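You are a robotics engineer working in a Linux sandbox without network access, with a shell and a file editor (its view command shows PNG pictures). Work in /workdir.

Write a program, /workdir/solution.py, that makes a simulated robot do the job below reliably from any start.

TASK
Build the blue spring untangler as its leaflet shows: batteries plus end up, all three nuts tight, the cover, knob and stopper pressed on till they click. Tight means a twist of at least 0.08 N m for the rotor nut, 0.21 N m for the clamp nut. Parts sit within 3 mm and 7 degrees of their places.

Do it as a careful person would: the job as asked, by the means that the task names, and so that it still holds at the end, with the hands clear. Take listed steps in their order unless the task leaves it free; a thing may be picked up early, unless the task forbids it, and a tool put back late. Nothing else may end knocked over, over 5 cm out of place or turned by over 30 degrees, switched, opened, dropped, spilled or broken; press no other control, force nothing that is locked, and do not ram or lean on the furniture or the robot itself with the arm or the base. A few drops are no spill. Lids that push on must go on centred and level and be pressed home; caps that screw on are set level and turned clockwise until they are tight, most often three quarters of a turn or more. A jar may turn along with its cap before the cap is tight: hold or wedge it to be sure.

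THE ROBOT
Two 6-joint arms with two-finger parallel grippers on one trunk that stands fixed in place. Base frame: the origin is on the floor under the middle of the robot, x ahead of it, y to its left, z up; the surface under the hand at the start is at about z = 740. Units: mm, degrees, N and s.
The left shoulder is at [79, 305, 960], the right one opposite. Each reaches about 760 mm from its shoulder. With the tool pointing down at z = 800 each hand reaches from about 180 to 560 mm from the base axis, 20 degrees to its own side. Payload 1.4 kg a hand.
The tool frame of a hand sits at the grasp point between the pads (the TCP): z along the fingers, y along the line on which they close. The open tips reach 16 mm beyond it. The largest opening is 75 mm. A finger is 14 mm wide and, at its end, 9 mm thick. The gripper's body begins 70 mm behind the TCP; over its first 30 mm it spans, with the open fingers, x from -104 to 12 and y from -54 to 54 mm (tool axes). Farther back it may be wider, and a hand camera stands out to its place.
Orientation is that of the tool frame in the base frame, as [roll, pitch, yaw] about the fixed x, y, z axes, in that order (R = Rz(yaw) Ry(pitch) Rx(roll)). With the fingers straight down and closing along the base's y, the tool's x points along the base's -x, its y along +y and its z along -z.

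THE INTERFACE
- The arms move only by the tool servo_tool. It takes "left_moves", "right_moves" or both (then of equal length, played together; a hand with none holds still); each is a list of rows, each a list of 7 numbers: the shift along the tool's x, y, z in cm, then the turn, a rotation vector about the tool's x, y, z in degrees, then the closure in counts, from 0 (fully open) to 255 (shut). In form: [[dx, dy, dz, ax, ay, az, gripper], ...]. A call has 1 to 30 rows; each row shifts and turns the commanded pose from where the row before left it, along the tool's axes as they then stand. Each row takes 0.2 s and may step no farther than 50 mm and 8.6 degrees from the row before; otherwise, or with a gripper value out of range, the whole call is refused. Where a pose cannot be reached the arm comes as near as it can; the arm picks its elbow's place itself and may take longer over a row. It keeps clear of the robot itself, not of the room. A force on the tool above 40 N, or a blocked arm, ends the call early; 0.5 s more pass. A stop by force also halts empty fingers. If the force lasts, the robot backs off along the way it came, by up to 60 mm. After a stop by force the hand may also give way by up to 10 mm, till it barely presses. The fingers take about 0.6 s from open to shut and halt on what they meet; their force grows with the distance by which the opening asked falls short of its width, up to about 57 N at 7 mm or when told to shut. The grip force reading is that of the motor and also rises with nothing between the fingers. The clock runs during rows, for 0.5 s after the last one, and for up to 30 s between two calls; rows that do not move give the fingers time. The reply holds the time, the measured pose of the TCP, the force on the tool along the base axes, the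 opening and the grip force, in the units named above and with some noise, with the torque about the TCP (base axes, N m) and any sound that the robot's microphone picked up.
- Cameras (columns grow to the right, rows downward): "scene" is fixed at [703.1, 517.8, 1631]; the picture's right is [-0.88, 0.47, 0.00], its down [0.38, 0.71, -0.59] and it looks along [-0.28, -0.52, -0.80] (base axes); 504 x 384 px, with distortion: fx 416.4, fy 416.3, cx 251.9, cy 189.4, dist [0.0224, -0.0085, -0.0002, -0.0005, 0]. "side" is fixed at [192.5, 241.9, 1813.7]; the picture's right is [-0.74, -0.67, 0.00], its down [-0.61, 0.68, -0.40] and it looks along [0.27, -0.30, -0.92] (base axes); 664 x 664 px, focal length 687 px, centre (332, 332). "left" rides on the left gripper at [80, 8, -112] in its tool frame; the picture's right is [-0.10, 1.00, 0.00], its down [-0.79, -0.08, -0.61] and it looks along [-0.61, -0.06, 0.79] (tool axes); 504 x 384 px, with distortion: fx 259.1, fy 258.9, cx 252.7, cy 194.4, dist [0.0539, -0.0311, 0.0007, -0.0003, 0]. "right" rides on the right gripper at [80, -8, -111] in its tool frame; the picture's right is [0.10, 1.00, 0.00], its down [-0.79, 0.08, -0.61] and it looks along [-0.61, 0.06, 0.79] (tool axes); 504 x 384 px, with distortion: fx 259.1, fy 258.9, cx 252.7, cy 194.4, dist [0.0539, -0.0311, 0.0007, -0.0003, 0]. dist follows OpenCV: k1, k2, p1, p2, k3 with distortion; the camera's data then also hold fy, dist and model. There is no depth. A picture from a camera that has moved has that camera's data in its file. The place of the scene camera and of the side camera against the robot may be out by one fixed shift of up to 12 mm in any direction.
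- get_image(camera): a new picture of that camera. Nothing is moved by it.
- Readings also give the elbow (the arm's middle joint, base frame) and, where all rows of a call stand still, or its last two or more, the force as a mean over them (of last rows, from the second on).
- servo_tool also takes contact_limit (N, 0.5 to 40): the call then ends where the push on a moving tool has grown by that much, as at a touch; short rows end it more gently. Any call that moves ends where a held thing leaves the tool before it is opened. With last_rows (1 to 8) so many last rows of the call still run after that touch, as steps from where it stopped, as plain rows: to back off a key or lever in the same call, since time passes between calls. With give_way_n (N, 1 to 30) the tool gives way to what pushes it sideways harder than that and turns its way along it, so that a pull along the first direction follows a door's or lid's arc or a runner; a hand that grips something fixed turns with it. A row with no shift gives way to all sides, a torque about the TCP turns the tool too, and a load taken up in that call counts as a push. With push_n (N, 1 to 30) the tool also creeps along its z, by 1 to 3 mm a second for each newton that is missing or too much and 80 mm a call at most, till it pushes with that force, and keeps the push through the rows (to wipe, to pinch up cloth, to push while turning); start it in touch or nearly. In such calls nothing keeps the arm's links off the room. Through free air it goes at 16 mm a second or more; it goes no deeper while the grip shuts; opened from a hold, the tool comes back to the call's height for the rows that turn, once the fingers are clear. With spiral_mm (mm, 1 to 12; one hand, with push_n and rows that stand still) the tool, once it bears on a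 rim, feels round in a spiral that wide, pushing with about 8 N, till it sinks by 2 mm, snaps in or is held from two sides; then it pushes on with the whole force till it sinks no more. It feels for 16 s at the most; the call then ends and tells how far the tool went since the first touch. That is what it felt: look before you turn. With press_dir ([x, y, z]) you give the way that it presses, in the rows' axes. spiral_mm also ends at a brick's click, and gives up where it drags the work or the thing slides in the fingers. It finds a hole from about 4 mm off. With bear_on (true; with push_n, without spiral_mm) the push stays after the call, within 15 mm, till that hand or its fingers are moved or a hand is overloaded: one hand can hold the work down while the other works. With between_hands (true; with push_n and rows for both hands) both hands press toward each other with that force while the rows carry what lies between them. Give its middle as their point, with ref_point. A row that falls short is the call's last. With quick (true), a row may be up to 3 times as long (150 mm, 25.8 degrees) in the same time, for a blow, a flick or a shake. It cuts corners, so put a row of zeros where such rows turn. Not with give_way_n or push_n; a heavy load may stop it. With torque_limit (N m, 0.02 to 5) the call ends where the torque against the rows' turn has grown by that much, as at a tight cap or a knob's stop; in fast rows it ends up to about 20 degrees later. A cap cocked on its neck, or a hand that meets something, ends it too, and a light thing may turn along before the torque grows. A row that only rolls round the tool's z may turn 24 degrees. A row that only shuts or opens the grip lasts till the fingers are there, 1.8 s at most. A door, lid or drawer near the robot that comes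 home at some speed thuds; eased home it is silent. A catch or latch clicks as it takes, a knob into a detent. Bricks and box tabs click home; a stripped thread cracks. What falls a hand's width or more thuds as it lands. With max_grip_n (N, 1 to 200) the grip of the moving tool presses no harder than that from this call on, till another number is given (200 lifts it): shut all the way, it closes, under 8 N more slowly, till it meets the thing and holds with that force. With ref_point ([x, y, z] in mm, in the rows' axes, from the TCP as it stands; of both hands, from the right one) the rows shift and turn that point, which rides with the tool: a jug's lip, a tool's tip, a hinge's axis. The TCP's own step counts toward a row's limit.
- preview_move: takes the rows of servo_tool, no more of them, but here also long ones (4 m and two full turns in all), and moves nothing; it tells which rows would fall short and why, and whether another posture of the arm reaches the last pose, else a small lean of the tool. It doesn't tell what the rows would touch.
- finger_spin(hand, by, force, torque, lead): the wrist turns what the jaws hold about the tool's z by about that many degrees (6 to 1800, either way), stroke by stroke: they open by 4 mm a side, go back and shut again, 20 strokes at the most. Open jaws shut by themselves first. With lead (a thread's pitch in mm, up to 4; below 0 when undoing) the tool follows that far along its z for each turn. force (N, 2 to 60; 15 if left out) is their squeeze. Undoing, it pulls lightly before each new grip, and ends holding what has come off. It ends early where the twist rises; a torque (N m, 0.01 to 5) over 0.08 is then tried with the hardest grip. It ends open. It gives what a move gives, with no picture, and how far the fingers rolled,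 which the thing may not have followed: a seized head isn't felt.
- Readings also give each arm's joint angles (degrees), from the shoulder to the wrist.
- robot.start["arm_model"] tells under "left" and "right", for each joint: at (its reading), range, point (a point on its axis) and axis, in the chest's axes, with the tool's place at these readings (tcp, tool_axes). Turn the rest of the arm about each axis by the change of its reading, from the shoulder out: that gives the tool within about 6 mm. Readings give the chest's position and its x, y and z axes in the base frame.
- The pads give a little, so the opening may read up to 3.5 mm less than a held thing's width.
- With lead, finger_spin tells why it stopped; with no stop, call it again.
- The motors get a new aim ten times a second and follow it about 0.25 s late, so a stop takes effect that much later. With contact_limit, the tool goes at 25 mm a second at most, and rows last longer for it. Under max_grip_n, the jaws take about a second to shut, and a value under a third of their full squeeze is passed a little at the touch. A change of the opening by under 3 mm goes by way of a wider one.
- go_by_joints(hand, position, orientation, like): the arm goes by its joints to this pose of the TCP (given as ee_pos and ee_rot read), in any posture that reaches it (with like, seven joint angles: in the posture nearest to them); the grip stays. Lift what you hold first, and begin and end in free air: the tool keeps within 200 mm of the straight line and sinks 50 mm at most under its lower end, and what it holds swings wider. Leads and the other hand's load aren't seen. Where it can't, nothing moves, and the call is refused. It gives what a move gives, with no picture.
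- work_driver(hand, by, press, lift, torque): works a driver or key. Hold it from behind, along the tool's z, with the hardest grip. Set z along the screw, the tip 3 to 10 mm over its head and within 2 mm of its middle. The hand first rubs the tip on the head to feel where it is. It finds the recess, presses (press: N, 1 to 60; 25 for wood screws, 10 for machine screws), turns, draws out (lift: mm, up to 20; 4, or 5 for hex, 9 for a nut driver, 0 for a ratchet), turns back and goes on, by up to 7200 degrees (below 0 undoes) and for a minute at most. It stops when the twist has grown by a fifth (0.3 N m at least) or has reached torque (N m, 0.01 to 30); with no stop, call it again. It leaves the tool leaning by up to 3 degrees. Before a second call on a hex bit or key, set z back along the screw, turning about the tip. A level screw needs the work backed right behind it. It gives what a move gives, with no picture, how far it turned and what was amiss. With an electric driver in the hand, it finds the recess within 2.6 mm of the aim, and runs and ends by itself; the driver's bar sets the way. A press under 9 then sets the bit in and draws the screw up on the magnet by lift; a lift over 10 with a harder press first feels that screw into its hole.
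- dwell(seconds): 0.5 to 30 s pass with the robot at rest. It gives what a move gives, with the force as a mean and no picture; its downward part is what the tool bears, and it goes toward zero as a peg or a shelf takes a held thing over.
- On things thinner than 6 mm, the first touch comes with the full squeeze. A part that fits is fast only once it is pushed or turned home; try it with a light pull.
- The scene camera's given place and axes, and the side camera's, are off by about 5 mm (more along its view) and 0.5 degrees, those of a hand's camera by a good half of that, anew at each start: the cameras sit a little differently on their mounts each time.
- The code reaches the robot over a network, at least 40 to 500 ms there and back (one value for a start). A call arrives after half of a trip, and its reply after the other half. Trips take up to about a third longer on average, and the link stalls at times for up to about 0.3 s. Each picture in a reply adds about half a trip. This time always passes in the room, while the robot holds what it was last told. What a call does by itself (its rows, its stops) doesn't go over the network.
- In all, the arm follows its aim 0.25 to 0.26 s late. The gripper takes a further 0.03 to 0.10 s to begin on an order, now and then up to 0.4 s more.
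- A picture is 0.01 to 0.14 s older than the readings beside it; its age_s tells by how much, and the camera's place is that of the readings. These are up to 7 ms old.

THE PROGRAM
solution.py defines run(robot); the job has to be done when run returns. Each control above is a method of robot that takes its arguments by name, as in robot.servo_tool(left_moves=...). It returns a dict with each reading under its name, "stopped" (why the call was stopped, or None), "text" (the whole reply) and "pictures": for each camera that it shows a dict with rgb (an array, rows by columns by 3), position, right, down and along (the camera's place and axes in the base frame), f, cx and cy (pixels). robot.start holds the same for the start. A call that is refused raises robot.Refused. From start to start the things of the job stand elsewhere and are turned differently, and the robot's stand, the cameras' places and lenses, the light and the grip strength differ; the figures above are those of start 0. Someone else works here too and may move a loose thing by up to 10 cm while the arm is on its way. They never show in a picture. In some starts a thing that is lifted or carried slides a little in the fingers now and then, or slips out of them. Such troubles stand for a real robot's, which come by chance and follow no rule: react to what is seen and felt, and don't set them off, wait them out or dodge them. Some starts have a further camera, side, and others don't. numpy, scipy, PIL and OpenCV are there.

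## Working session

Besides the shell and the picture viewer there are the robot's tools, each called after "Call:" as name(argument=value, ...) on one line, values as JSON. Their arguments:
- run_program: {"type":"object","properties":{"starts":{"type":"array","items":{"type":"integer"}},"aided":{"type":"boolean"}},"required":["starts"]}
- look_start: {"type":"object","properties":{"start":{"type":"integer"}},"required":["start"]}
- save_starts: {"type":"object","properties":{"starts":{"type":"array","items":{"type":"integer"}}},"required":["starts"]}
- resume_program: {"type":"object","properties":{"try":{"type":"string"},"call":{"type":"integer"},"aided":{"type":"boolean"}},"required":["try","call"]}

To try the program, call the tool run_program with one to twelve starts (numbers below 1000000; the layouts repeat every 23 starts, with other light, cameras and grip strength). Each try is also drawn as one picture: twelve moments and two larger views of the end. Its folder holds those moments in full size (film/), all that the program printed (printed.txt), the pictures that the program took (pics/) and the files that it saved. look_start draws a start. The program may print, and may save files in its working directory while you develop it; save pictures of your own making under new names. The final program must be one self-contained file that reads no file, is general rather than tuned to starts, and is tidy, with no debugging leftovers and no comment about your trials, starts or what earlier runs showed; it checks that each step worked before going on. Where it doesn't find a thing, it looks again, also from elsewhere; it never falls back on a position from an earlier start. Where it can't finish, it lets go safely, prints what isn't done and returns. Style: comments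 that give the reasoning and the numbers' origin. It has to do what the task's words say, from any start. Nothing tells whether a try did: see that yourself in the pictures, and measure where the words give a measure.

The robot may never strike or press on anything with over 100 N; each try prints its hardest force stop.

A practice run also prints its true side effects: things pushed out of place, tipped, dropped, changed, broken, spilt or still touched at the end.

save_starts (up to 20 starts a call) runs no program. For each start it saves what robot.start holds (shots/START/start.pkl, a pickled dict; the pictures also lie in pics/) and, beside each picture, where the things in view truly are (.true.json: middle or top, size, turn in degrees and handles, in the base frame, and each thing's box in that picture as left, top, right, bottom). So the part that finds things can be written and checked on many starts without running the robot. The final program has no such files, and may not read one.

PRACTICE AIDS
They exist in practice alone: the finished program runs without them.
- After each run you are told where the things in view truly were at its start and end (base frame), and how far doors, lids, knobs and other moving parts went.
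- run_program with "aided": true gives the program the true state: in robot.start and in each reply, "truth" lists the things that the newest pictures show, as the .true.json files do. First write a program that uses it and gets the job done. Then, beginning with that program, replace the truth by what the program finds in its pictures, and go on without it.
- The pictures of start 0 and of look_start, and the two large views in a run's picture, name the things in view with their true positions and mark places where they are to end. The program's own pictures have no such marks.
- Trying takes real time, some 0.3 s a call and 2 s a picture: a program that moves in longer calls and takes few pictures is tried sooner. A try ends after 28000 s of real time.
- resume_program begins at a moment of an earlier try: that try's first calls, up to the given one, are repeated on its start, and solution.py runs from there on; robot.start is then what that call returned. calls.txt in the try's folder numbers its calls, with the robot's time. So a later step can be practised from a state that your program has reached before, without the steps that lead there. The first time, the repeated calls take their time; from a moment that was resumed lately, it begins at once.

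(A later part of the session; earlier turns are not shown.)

```bash
cd /workdir && cat src/5_planner.py
```

```text
# ---------------------------------------------------------------- what goes where

class Step:
    """One part's place. depth: how far it goes down from where it first could catch on something.

    on: the step whose part carries this one. click: it is pressed home. pitch and torque: it is screwed down.
    beside: it comes down this far beside its seat (along x), where it would graze a taller part.
    part is what has been let go in the seat. home: it has clicked, or a nut has been run down; tight comes last.
    thread is how far a nut has yet to go, by the count of its strokes: both sorts take six turns.
    """

    def __init__(self, kind, x, y, z, depth, on=None, click=False, pitch=0.0, torque=0.0, beside=0.0):
        self.kind, self.seat, self.depth, self.beside = kind, shift(x, y, z), depth, beside
        self.on, self.click, self.pitch, self.torque = on, click, pitch, torque
        self.part, self.home, self.tight, self.thread = None, not (pitch or click), not pitch, 6 * pitch

    def undo(self):
        """What is in the seat counts as a loose part again."""
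        self.part.fitted, self.part = False, None
        self.home, self.thread = self.home and not self.pitch, 6 * self.pitch

    def clicked(self):
        return self.click and self.home

    def done(self):
        return bool(self.part and self.part.fitted and self.home)

    def has(self, part):
        """Whether the part is in this seat, rightly or not."""
        return part.kind is self.kind and norm((part.T - self.seat)[:3, 3] * [1, 1, 0.4]) < 10


def leaflet_steps():
    """In the leaflet's order; of two like parts the farther goes first, so that the nearer doesn't hide its place."""
    rotor, plate = Step(ROTOR, 0, 0, HOUSING + 9.9, 8.9), Step(PLATE, 0, 0, HOUSING + 59.6, 26.4)
    hopper = Step(HOPPER, 0, 0, HOUSING + 60.7, 7.8, plate)
    return [*[Step(CELL, CELLS[0] + x, CELLS[1], DECK, 32.7) for x in (16, -16)],
            Step(DIAL, *KNOB, 29, 8.9, click=True),
            Step(COVER, *CELLS, 35.6, 7.1, click=True),
            Step(SPACER, 0, 0, HOUSING, 18.8),
            rotor,
            Step(ROTOR_NUT, 0, 0, HOUSING + 18.8, 12.1, pitch=1, torque=0.08),
            *[Step(PEG, 0, y, HOUSING + 18.8, 6.9, rotor) for y in (SOCKET, -SOCKET)],
            Step(BIN, CUP, 0, DECK + 1, 3.8),
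            Step(DRUM, 0, 0, HOUSING, 18.8),
            Step(SLIDE, CHUTE, 0, HOUSING, 7.3, beside=-4),
            plate,
            *[Step(CLAMP_NUT, 0, y, HOUSING + 68.5, 17.5, pitch=1.25, torque=0.21) for y in (POST, -POST)],
            hopper,
            Step(STOPPER, 0, 0, HOUSING + 96.7, 6, hopper, click=True)]


class Part:
    """A part as last seen; T is its pose in the frame of the untangler's base, and score how surely it is there."""

    def __init__(self, kind, T):
        self.kind, self.T, self.fitted, self.score = kind, T, False, 1.0

    def mesh(self):
        return self.kind.mesh.at(self.T)

    def points(self):
        return move(self.T, self.kind.points)

    def middle(self):
        return move(self.T, self.kind.middle)

    def gap(self, other):
        return cKDTree(self.points()).query(other.points())[0].min()

    def poses(self):
        """Either end of a lying peg may become its top."""
        return [self.T] + [self.T @ up(PEG.height) @ OVER] * (self.kind is PEG and lean(self.T) > 10)


# ---------------------------------------------------------------- grips
# A grip is a heading about the part's z and an angle about the line on which the fingers close (0: from
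# straight above). The steps are finer near the steepest angles at which the hand still clears the table.

ANGLES = np.r_[-180:-50:10, -50:-30:4, -30:40:5, 40:66:3, 70:80:5, 80:180:10]
RISE = 45.0  # a hand comes straight down this far: more than the deepest seat and the tallest part above a grip


def holds(kind, angle, rest):
    """Tool poses on a part at this angle, the longest hold first, and what each costs.

    The tips stay above the kind's floor, and 2 mm over the table that the part lies on in the pose rest;
    for a part as thin as a peg they brush it.
    Of like holds, the one in the middle of the fingertip keeps the rest of the hand farthest off.
    """
    R = Ry(-angle) @ DOWN
    x, z = np.meshgrid(np.arange(-18, 18.1), np.arange(kind.zone[0] - 15, kind.zone[1] + 15))
    at = np.c_[x.ravel(), np.zeros(x.size), z.ravel()]
    tips = at[:, None] + move(R, [(7, 0, 16), (-7, 0, 16)])
    over_table = move(rest, tips)[..., 2].min(1) >= (0.2 if kind.radius < 5 else 2)
    at = at[over_table & ((tips[..., 2].min(1) >= kind.floor) | (abs(angle) > 35 and lean(rest) > 10))]
    on_pad = (np.linspace(*kind.zone, 12)[:, None] * [0, 0, 1] - at[:, None]) @ R[:3, :3]
    inside = np.minimum(7 - np.abs(on_pad[..., 0]), np.minimum(16 - on_pad[..., 2], on_pad[..., 2] + 6))
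    hold = np.clip(inside / 4, 0, 1).mean(1) * np.ptp(kind.zone)
    order = np.argsort(0.05 * norm(on_pad.mean(1) - [0, 0, 10]) - hold)[:(hold > 1.5).sum()]
    G = np.tile(R, (len(order), 1, 1))
    G[:, :3, 3] = at[order]
    return G, 6 / np.maximum(hold[order], 1)


class Grips:
    """Every grip that a part offers as it lies: the fingers must close nearly level.

    G is the tool's pose on the held part and reach its pose before the fingers close. They differ only for
    the makeshift grips, which are drawn at random: off centre, with the tips alone, or askew so that the
    closing fingers turn the part into line.
    """

    known = {}

    def __init__(self, kind, T, makeshift=False):
        rest, rows, rng = kind.resting(pose(T[:3, :3], 0)), [], np.random.default_rng(0)
        for heading, width in kind.widths.items():
            if abs((rest @ Rz(heading))[2, 1]) > 0.08 + 0.05 * (kind is SLIDE):
                continue
            for k in np.flatnonzero((rest @ Rz(heading) @ Ry(-ANGLES))[:, 2, 2] > 0.15):
                over = Rz(heading) @ shift(-math.copysign(kind.wall, ANGLES[k]) * (heading % 180 > 0), 0, 0)
                key = kind.name, k, tuple(np.round((rest @ over)[2] * [10, 10, 10, 1]))
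                    self.known[key] = holds(kind, ANGLES[k], rest @ over)
                if len(self.known[key][1]):
                    rows.append((over, heading * 100 + k, width, *self.known[key]))
        grips = [(over @ G[0],) * 2 + (key, width, width, cost[0]) for over, key, width, G, cost in rows]
        for _ in range(4000 * makeshift * bool(rows)):
            over, _, width, G, cost = rows[rng.integers(len(rows))]
            i, (along, yaw, roll) = int(len(cost) * rng.random() ** 2), rng.uniform(-1, 1, 3)
            held = over @ shift(along * kind.flat, 0, 0) @ G[i]
            yaw *= 5 if len(kind.widths) > 6 and lean(T) < 10 else 30
            roll *= 20 * (kind.radius < 15) * rng.integers(2)
            pivot = pose(np.c_[np.cross(held[:3, 1], rest[2, :3]), held[:3, 1], rest[2, :3]], move(held, [0, 0, 9]))
            skew = pivot @ Rz(yaw) @ Rx(roll) @ np.linalg.inv(pivot)
            askew = math.radians(math.hypot(yaw * (abs(yaw) > 5 or len(kind.widths) <= 6), roll))
            grips.append((held, skew @ held, 0, width, (width + 18 * math.sin(askew)) / math.cos(askew),
                          2 + cost[i] + 12 * askew + along ** 2))
        grips = grips or [(np.eye(4), np.eye(4), 0, 0, 0, np.inf)]
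        self.G, self.reach, self.key, self.width, self.span, self.cost = (np.array(c) for c in zip(*grips))

    def only(self, rows):
        other = copy.copy(self)
        other.__dict__ = {name: column[rows] for name, column in vars(self).items()}
        return other


class Site:
    """What each grip G costs an arm with the part at each of the poses; the way is checked only when asked.

    Pairs of a pose and a grip with the same key put the hand in the same place.
    """

    def __init__(self, arm, kind, poses, G, widths, obstacles, keys=None):
        self.arm, self.kind, self.poses = arm, kind, np.reshape(poses, (-1, 4, 4))
        self.obstacles = obstacles[cKDTree(self.poses[:, :3, 3]).query(obstacles, distance_upper_bound=240)[0] < 240]
        shape = len(self.poses), len(G)
        _, first, slot = np.unique(np.arange(np.prod(shape)) if keys is None else keys, True, True)
        self.pose, grip = np.unravel_index(first, shape)
        self.slot, self.width, self.tools = slot.reshape(shape), widths[grip], self.poses[self.pose] @ G[grip]
        height = self.tools[:, 2]
        body = (height[:, :3] @ HAND_CORNERS.T).min(1) + height[:, 3]
        tips = height @ [0, 0, 16, 1] - np.abs(height[:, 0]) * 7 - np.abs(height[:, 1]) * (self.width / 2 + 12)
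        self.opening, self.lowest = np.full(len(first), np.nan), np.minimum(body, tips)
        self.cost = np.where((body < TABLE + 3) | (tips < TABLE - 0.5), np.inf, crowding((body - TABLE) / 3))
        # at 10 degrees of tilt a push straight down puts no moment on the soft wrist
        self.cost += ((np.degrees(np.arcsin(-height[:, 0])) - 10) / 30) ** 2
        k = np.flatnonzero(np.isfinite(self.cost))
        self.cost[k] += np.maximum(*(arm.strain(arm.joints(up(z) @ self.tools[k])) for z in (0, RISE)))

    def check(self, k):
        """Choose the opening that leaves most room on the way straight down, and add the cost of what it leaves."""
        to_tool, width = inv(self.tools[k]), self.width[k]
        way = np.array([0, 9, 22, RISE])[:, None, None] * [0, 0, 1]
        own = (move(self.poses[self.pose[k]], self.kind.points) - way).reshape(-1, 3)
        best, self.opening[k] = 0, 0
        if width < 69 and hand_gap(move(to_tool, own), width + 4, width + 4) > 0.2:
            P = (self.obstacles[self.obstacles[:, 2] > self.lowest[k] - 8] - way).reshape(-1, 3)
            P = move(to_tool, P[P[:, 2] > self.lowest[k] - 8])
            for play in (8, 5, 3, 2):
                opening = min(width + 2 * play, 74)
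                room = min(hand_gap(P, width, opening), play)
                if room > best:
                    best, self.opening[k] = room, opening
                if room >= play - 1 or room + play < 2.5:
                    break
        self.cost[k] += crowding(best) if best > 0.5 else np.inf

    def cheapest(self, extra, count=1):
        """The grips that cost least here, with what each costs besides."""
        while True:
            total = self.cost[self.slot[0]] + extra
            rows = [k for k in np.argsort(total)[:count] if total[k] < 60]
            fresh = [k for k in self.slot[0, rows] if np.isnan(self.opening[k])]
            if not fresh:
                return rows, total[rows]
            for k in fresh:
                self.check(k)


def crowding(room):
    """Cost of passing this close (mm); the hand's place is good to about 1.5 mm."""
    return (np.maximum(5.5 - room, 0) / 1.5) ** 2 + 10 * np.maximum(1.8 - room, 0) ** 2


class Carry:
    """The cheapest way for one arm to take a part from one site to another; cost is infinite if there is none."""

    def __init__(self, grips, start, end, worst, extra=0.0):
        self.cost, self.arm = np.inf, start.arm
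        while True:
            total = grips.cost + start.cost[start.slot] + end.cost[end.slot] + extra
            k, grip = np.unravel_index(np.argmin(total), total.shape)
            a, b = start.slot[0, grip], end.slot[k, grip]
            if not total[k, grip] < worst:
                return
            if np.isnan(start.opening[a]):
                start.check(a)
            elif np.isnan(end.opening[b]):
                end.check(b)
            else:
                break
        self.cost, self.G, self.reach, self.width = total[k, grip], grips.G[grip], grips.reach[grip], grips.width[grip]
        self.start, self.opening = start.poses[0], start.opening[a]
        self.end, self.release = end.poses[k], end.opening[b]


def symmetries(kind):
    return np.arange(0, 360, 360 // kind.fold if kind.fold else 10)


class Bench:
    """Everything on the table, and the search for ways to move the parts about on it.

    All is kept in the frame of the untangler's base. That is loose; room is where this frame lay at first.
    """

    HULL, STORES, SHEET, ROBOT = BASE.points(3.5), FURNITURE.points(7), LEAFLET.points(9), KEEP_OFF.points(12)
    DIRECT = 9  # a dearer carry is worth setting the part down on the way

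    def __init__(self, belief, arms):
        self.belief, self.arms, self.parts, self.steps = belief, arms, [], leaflet_steps()
        self.room, self.leaflet, self.failed = np.eye(4), LEAFLET_PLACE, []

    def world(self, T):
        return self.belief.base() @ T

    def rebase(self, before):
        """The base has left the pose before; what is not fixed to it has stayed where it was."""
        back = inv(self.belief.base()) @ before
        self.room, self.leaflet = back @ self.room, back @ self.leaflet
        for part in self.parts:
            part.T = part.T if part.fitted else back @ part.T

    def missing(self):
        needed, known = [step.kind for step in self.steps], [part.kind for part in self.parts]
        return [kind for kind in dict.fromkeys(needed) if needed.count(kind) > known.count(kind)]

    def unfitted(self, *without):
        return [part for part in self.parts if not part.fitted and part not in without]

    def obstacles(self, *without, parts=None, hull=HULL):
        clouds = [hull, move(self.room, self.STORES), move(self.leaflet @ shift(-3, 0, 0), self.SHEET)]
        clouds += [part.points() for part in (self.parts if parts is None else parts) if part not in without]
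        return np.vstack([move(self.belief.base(), np.vstack(clouds)), self.ROBOT])

    def seat(self, step):
        """A seat that another part provides goes with that part as it was seen to lie, level."""
        if not step.on or not step.on.part:
            return step.seat
        T = step.on.part.T
        yaw = wrap(bearing(T[:, 0]), 180) if step.on.kind.fold else 0
        return shift(*T[:2, 3], 0) @ Rz(yaw) @ step.seat

    def wariness(self, tools):
        """Tool poses like those at which something went wrong cost more."""
        scale = [3, 3, 3, 0.05] * 3  # 20 degrees or 20 mm away, a third of the cost is left
        return sum(6 * np.exp(-norm((tools - tool)[:, :3].reshape(-1, 12) * scale)) for tool in self.failed)

    def wary(self, sites):
        for site in sites:
            site.cost += self.wariness(site.tools)
        return sites

    def sites(self, part, T, grips, obstacles):
        """For each arm, the site where the part is taken up."""
        return self.wary([Site(arm, part.kind, self.world(T), grips.reach, grips.span, obstacles) for arm in self.arms])

    def ends(self, kind, T, grips, obstacles, turns):
        """For each arm, the site where the part is put down, turned by any of the turns."""
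        poses, keys = self.world(T) @ Rz(turns), (turns[:, None] * 100 + grips.key) % 36000
        return self.wary([Site(arm, kind, poses, grips.G, grips.width, obstacles, keys) for arm in self.arms])

    @staticmethod
    def carry(grips, starts, ends, worst):
        best = None
        for start, end in zip(starts, ends):
            way = Carry(grips, start, end, worst)
            if way.cost < worst:
                best, worst = way, way.cost
        return best

    def taking(self, part, obstacles):
        """What it costs at best to take the part up where it lies."""
        grips = Grips(part.kind, part.T)
        sites = self.sites(part, part.T, grips, obstacles)
        return min(min(site.cheapest(grips.cost)[1], default=np.inf) for site in sites)

    def spots(self, part, obstacles):
        """Free places on the table: the easiest, and the easiest for the left arm, the right, and both."""
        x, y = np.meshgrid(np.arange(BENCH[0] + 30, 120, 12), np.arange(BENCH[2] + 50, BENCH[3] - 50, 12))
        grid = move(self.room, np.c_[x.ravel(), y.ravel(), np.zeros(x.size)])
        room = cKDTree(obstacles[:, :2]).query(move(self.belief.base(), grid)[:, :2])[0] - part.kind.radius
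        reach = np.array([norm(move(self.belief.base(), grid)[:, :2] - shoulder(arm.side)[:2]) for arm in self.arms])
        found, cost = [], (np.maximum(45 - room, 0) / 10) ** 2
        cost[(room < 12) | (norm(grid - part.T[:3, 3]) < 5)] = np.inf
        for distance in (reach.min(0), *reach, reach.max(0)):
            k = np.argmin(cost + ((distance - 390) / 60) ** 2)
            if np.isfinite(cost[k]):
                found.append(shift(*grid[k]))
                cost[norm(grid - grid[k]) < 40] = np.inf
        return found

    def pedestal(self, part):
        """The top of the closed battery cover: from there a small part can be taken with the hand nearly level,
        which on the table its camera forbids, and only so does a hand from afar get between the posts."""
        free = part.kind.radius < 25 and lean(part.T) < 10 and norm(part.T[:2, 3] - CELLS) > 20
        covers = [step.seat for step in self.steps if step.kind is COVER and step.part]
        return [shift(-5, 8, COVER.height) @ seat for seat in covers if free]

    def detour(self, part, T, seat, obstacles, worst):
        """The first carry of the best way that stands the part on a free spot and goes on from there to the seat."""
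        kind, best, stands = part.kind, None, [np.eye(4)]
        grips, standing = Grips(kind, T), Grips(kind, np.eye(4))
        starts = self.sites(part, T, grips, obstacles)
        seats = self.ends(kind, seat, standing, obstacles, symmetries(kind))
        if lean(T) > 10:
            # the hand can't tilt through quite a right angle, but a part let go leaning by 7 degrees stands up
            stands.append(kind.resting(twist(np.r_[0, 0, 0, unit(np.cross(T[2, :3], [0, 0, 1])) * math.radians(7)])))
        for spot in self.spots(part, obstacles) + self.pedestal(part):
            there = self.sites(Part(kind, spot), spot, standing, obstacles) if kind.fold == 0 else None
            for stand in stands:
                turns = symmetries(kind) if lean(stand) < 1 else np.array([0])
                for yaw in (0,) if len(turns) > 6 else range(0, 360 // len(turns), 20):
                    then = spot @ Rz(yaw)
                    onward = self.carry(standing, there or self.sites(Part(kind, then), then, standing, obstacles),
                                        seats, worst - 1)
                    first = onward and self.carry(grips, starts, self.ends(kind, then @ stand, grips, obstacles, turns),
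                                                  worst - onward.cost)
                    if first:
                        best, worst = first, first.cost + onward.cost
            if worst < 7:
                break
        return best

    def aside(self, part, obstacles, *keep_free):
        """A carry to an easy spot by whatever grip is to be had; the part stays lying as it lies.

        One that lies on its side is laid so that the hand can come at it from both ends.
        """
        best, worst, spots = None, 60, self.spots(part, np.vstack([obstacles, *keep_free]))
        for T in part.poses() if spots else ():
            rest, grips = part.kind.resting(pose(T[:3, :3], 0)), Grips(part.kind, T, makeshift=True)
            poses = np.array([self.world(spot) @ Rz(yaw) @ rest for spot in spots for yaw in range(0, 360, 15)])
            for k, start in enumerate(self.sites(part, T, grips, obstacles)):
                few = grips.only(start.cheapest(grips.cost, 8)[0])
                if len(few.G):
                    out = unit(poses[:, :2, 3] - shoulder(start.arm.side)[:2])
                    way = Carry(few, self.sites(part, T, few, obstacles)[k],
                                Site(start.arm, part.kind, poses, few.G, few.width, obstacles), worst,
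                                4 * ((poses[:, :2, 2] * out).sum(1)[:, None] - 0.4 * (lean(rest) > 10)) ** 2)
                    if way.cost < worst:
                        best, worst = way, way.cost
        return best

    def burden(self, part):
        """A loose part that stands on this one or hangs over it."""
        mine = part.points()
        for other in self.unfitted(part):
            if norm(other.T[:2, 3] - part.T[:2, 3]) < 100:
                gap = other.points()[::2, None] - mine[::2]
                if np.any((norm(gap[..., :2]) < 2.5) & (gap[..., 2] > 0)) and other.middle()[2] > part.middle()[2] + 6:
                    return other
        return None

    def plan(self, part, step):
        """What comes next for this step: the part to carry, the carry, and whether it ends in the seat.

        A part other than the step's own is just to be got out of the way.
        """
        kind, obstacles, seat, above = part.kind, self.obstacles(part), self.seat(step), self.burden(part)
        if above:
            return above, None, False
        ways = []
        for T in part.poses():
            grips = Grips(kind, T)
            direct = self.carry(grips, self.sites(part, T, grips, obstacles),
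                                self.ends(kind, seat, grips, obstacles, symmetries(kind)), 45)
            if direct and direct.cost < self.DIRECT:
                return part, direct, True
            first = self.detour(part, T, seat, obstacles, direct.cost - 3 if direct else 45)
            way = first or direct
            ways += [(way.cost, part, way, way is direct)] if way else []
        if not ways or self.taking(part, obstacles) > 14:
            # it is hard to get at: a makeshift grip may do better, above all once a neighbour is out of the way
            for other in [part] + [other for other in self.unfitted(part) if part.gap(other) < 60]:
                freed = self.aside(part, self.obstacles(part, other))
                way = freed and (freed if other is part else self.aside(other, self.obstacles(other)))
                ways += [(freed.cost + 4 + (other is not part) * (2 + way.cost / 2), other, way, False)] if way else []
        return min(ways, key=lambda way: way[0], default=(0, part, None, False))[1:]

    def swing(self, step):
        """For turning a nut: the arm, the grip, the opening, and the headings of a stroke, clockwise."""
        seat, obstacles, grips = self.seat(step), self.obstacles(step.part), Grips(step.kind, np.eye(4))
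        grips, turns, best = grips.only(grips.key < 100), np.arange(0, 360, 5), (np.inf,)
        for arm in self.arms:
            site, = self.wary([Site(arm, step.kind, self.world(seat) @ Rz(turns), grips.G, grips.width, obstacles)])
            for span in (120, 90, 70, 60, 50, 40, 30):
                while True:
                    windows = site.slot[(np.arange(72)[:, None] + np.arange(span // 5 + 1)) % 72]
                    total = site.cost[windows].max(1) + grips.cost + 300 / span  # short strokes take time
                    first, grip = np.unravel_index(np.argmin(total), total.shape)
                    fresh = [k for k in windows[first, :, grip] if np.isnan(site.opening[k])]
                    if not fresh or not total[first, grip] < best[0]:
                        break
                    site.check(fresh[len(fresh) // 2])
                if total[first, grip] < best[0]:
                    best = (total[first, grip], arm, grips.G[grip], site.opening[windows[first, :, grip]].min(),
                            turns[first] + np.linspace(span, 0, 1 + math.ceil(span / 7.6)))
        if best[0] == np.inf:
            raise Setback(f'no way to turn the {step.kind.name}')
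        return best[1:]

    def shut_in(self):
        """A loose part between the base and the leaflet, where the posts keep every hand from it."""
        for part in self.unfitted():
            if part.T[0, 3] > 40 and abs(part.T[1, 3]) < 120 and not any(step.has(part) for step in self.steps):
                if self.taking(part, self.obstacles(parts=[other for other in self.parts if other.fitted])) > 11:
                    return part
        return None

    def slide(self, part):
        """The best shift of the base to free such a part, the space that it sweeps, and the parts that stand in that.

        It ends 38 mm from where it stood at first, toward the robot, which keeps it within 5 cm of its place.
        """
        plans = []
        for heading in range(130, 211, 20):
            way = move(self.room @ Rz(heading), [38, 0, 0]) * [1, 1, 0]
            swept = np.vstack([self.HULL + way / 2, self.HULL + way])
            near = cKDTree(swept[:, :2])
            hit = [other for other in self.unfitted(part) if near.query(other.points()[:, :2])[0].min() < 10]
            cost = self.taking(part, self.obstacles(parts=[], hull=self.HULL + way)) + 5 * len(hit)
            plans.append((cost, way, swept, hit))
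        return min(plans, key=lambda plan: plan[0])[1:]

    def hauling(self, way):
        """The carry that takes the base by its handle along this way."""
        grips = Grips(HANDLE, np.eye(4))
        rest = self.HULL[(np.abs(self.HULL - HANDLE_PLACE[:3, 3]).max(1) > 29) | (self.HULL[:, 2] < DECK + 1)]
        starts = self.sites(Part(HANDLE, HANDLE_PLACE), HANDLE_PLACE, grips, self.obstacles(hull=rest))
        ends = self.ends(HANDLE, shift(*way) @ HANDLE_PLACE, grips, self.obstacles(hull=rest + way), np.array([0]))
        return self.carry(grips, starts, ends, 45)

    def hemmed_in(self):
        """A loose part that would be much harder to take once the steps before its own are done."""
        built = []
        for step in self.steps:
            for part in () if step.part else self.unfitted():
                if part.kind is step.kind and norm(part.T[:2, 3]) < 200:
                    if self.taking(part, self.obstacles(parts=built)) > self.taking(part, self.obstacles(part)) + 5:
                        return part
            built.append(step.part or Part(step.kind, step.seat))
        return None
```

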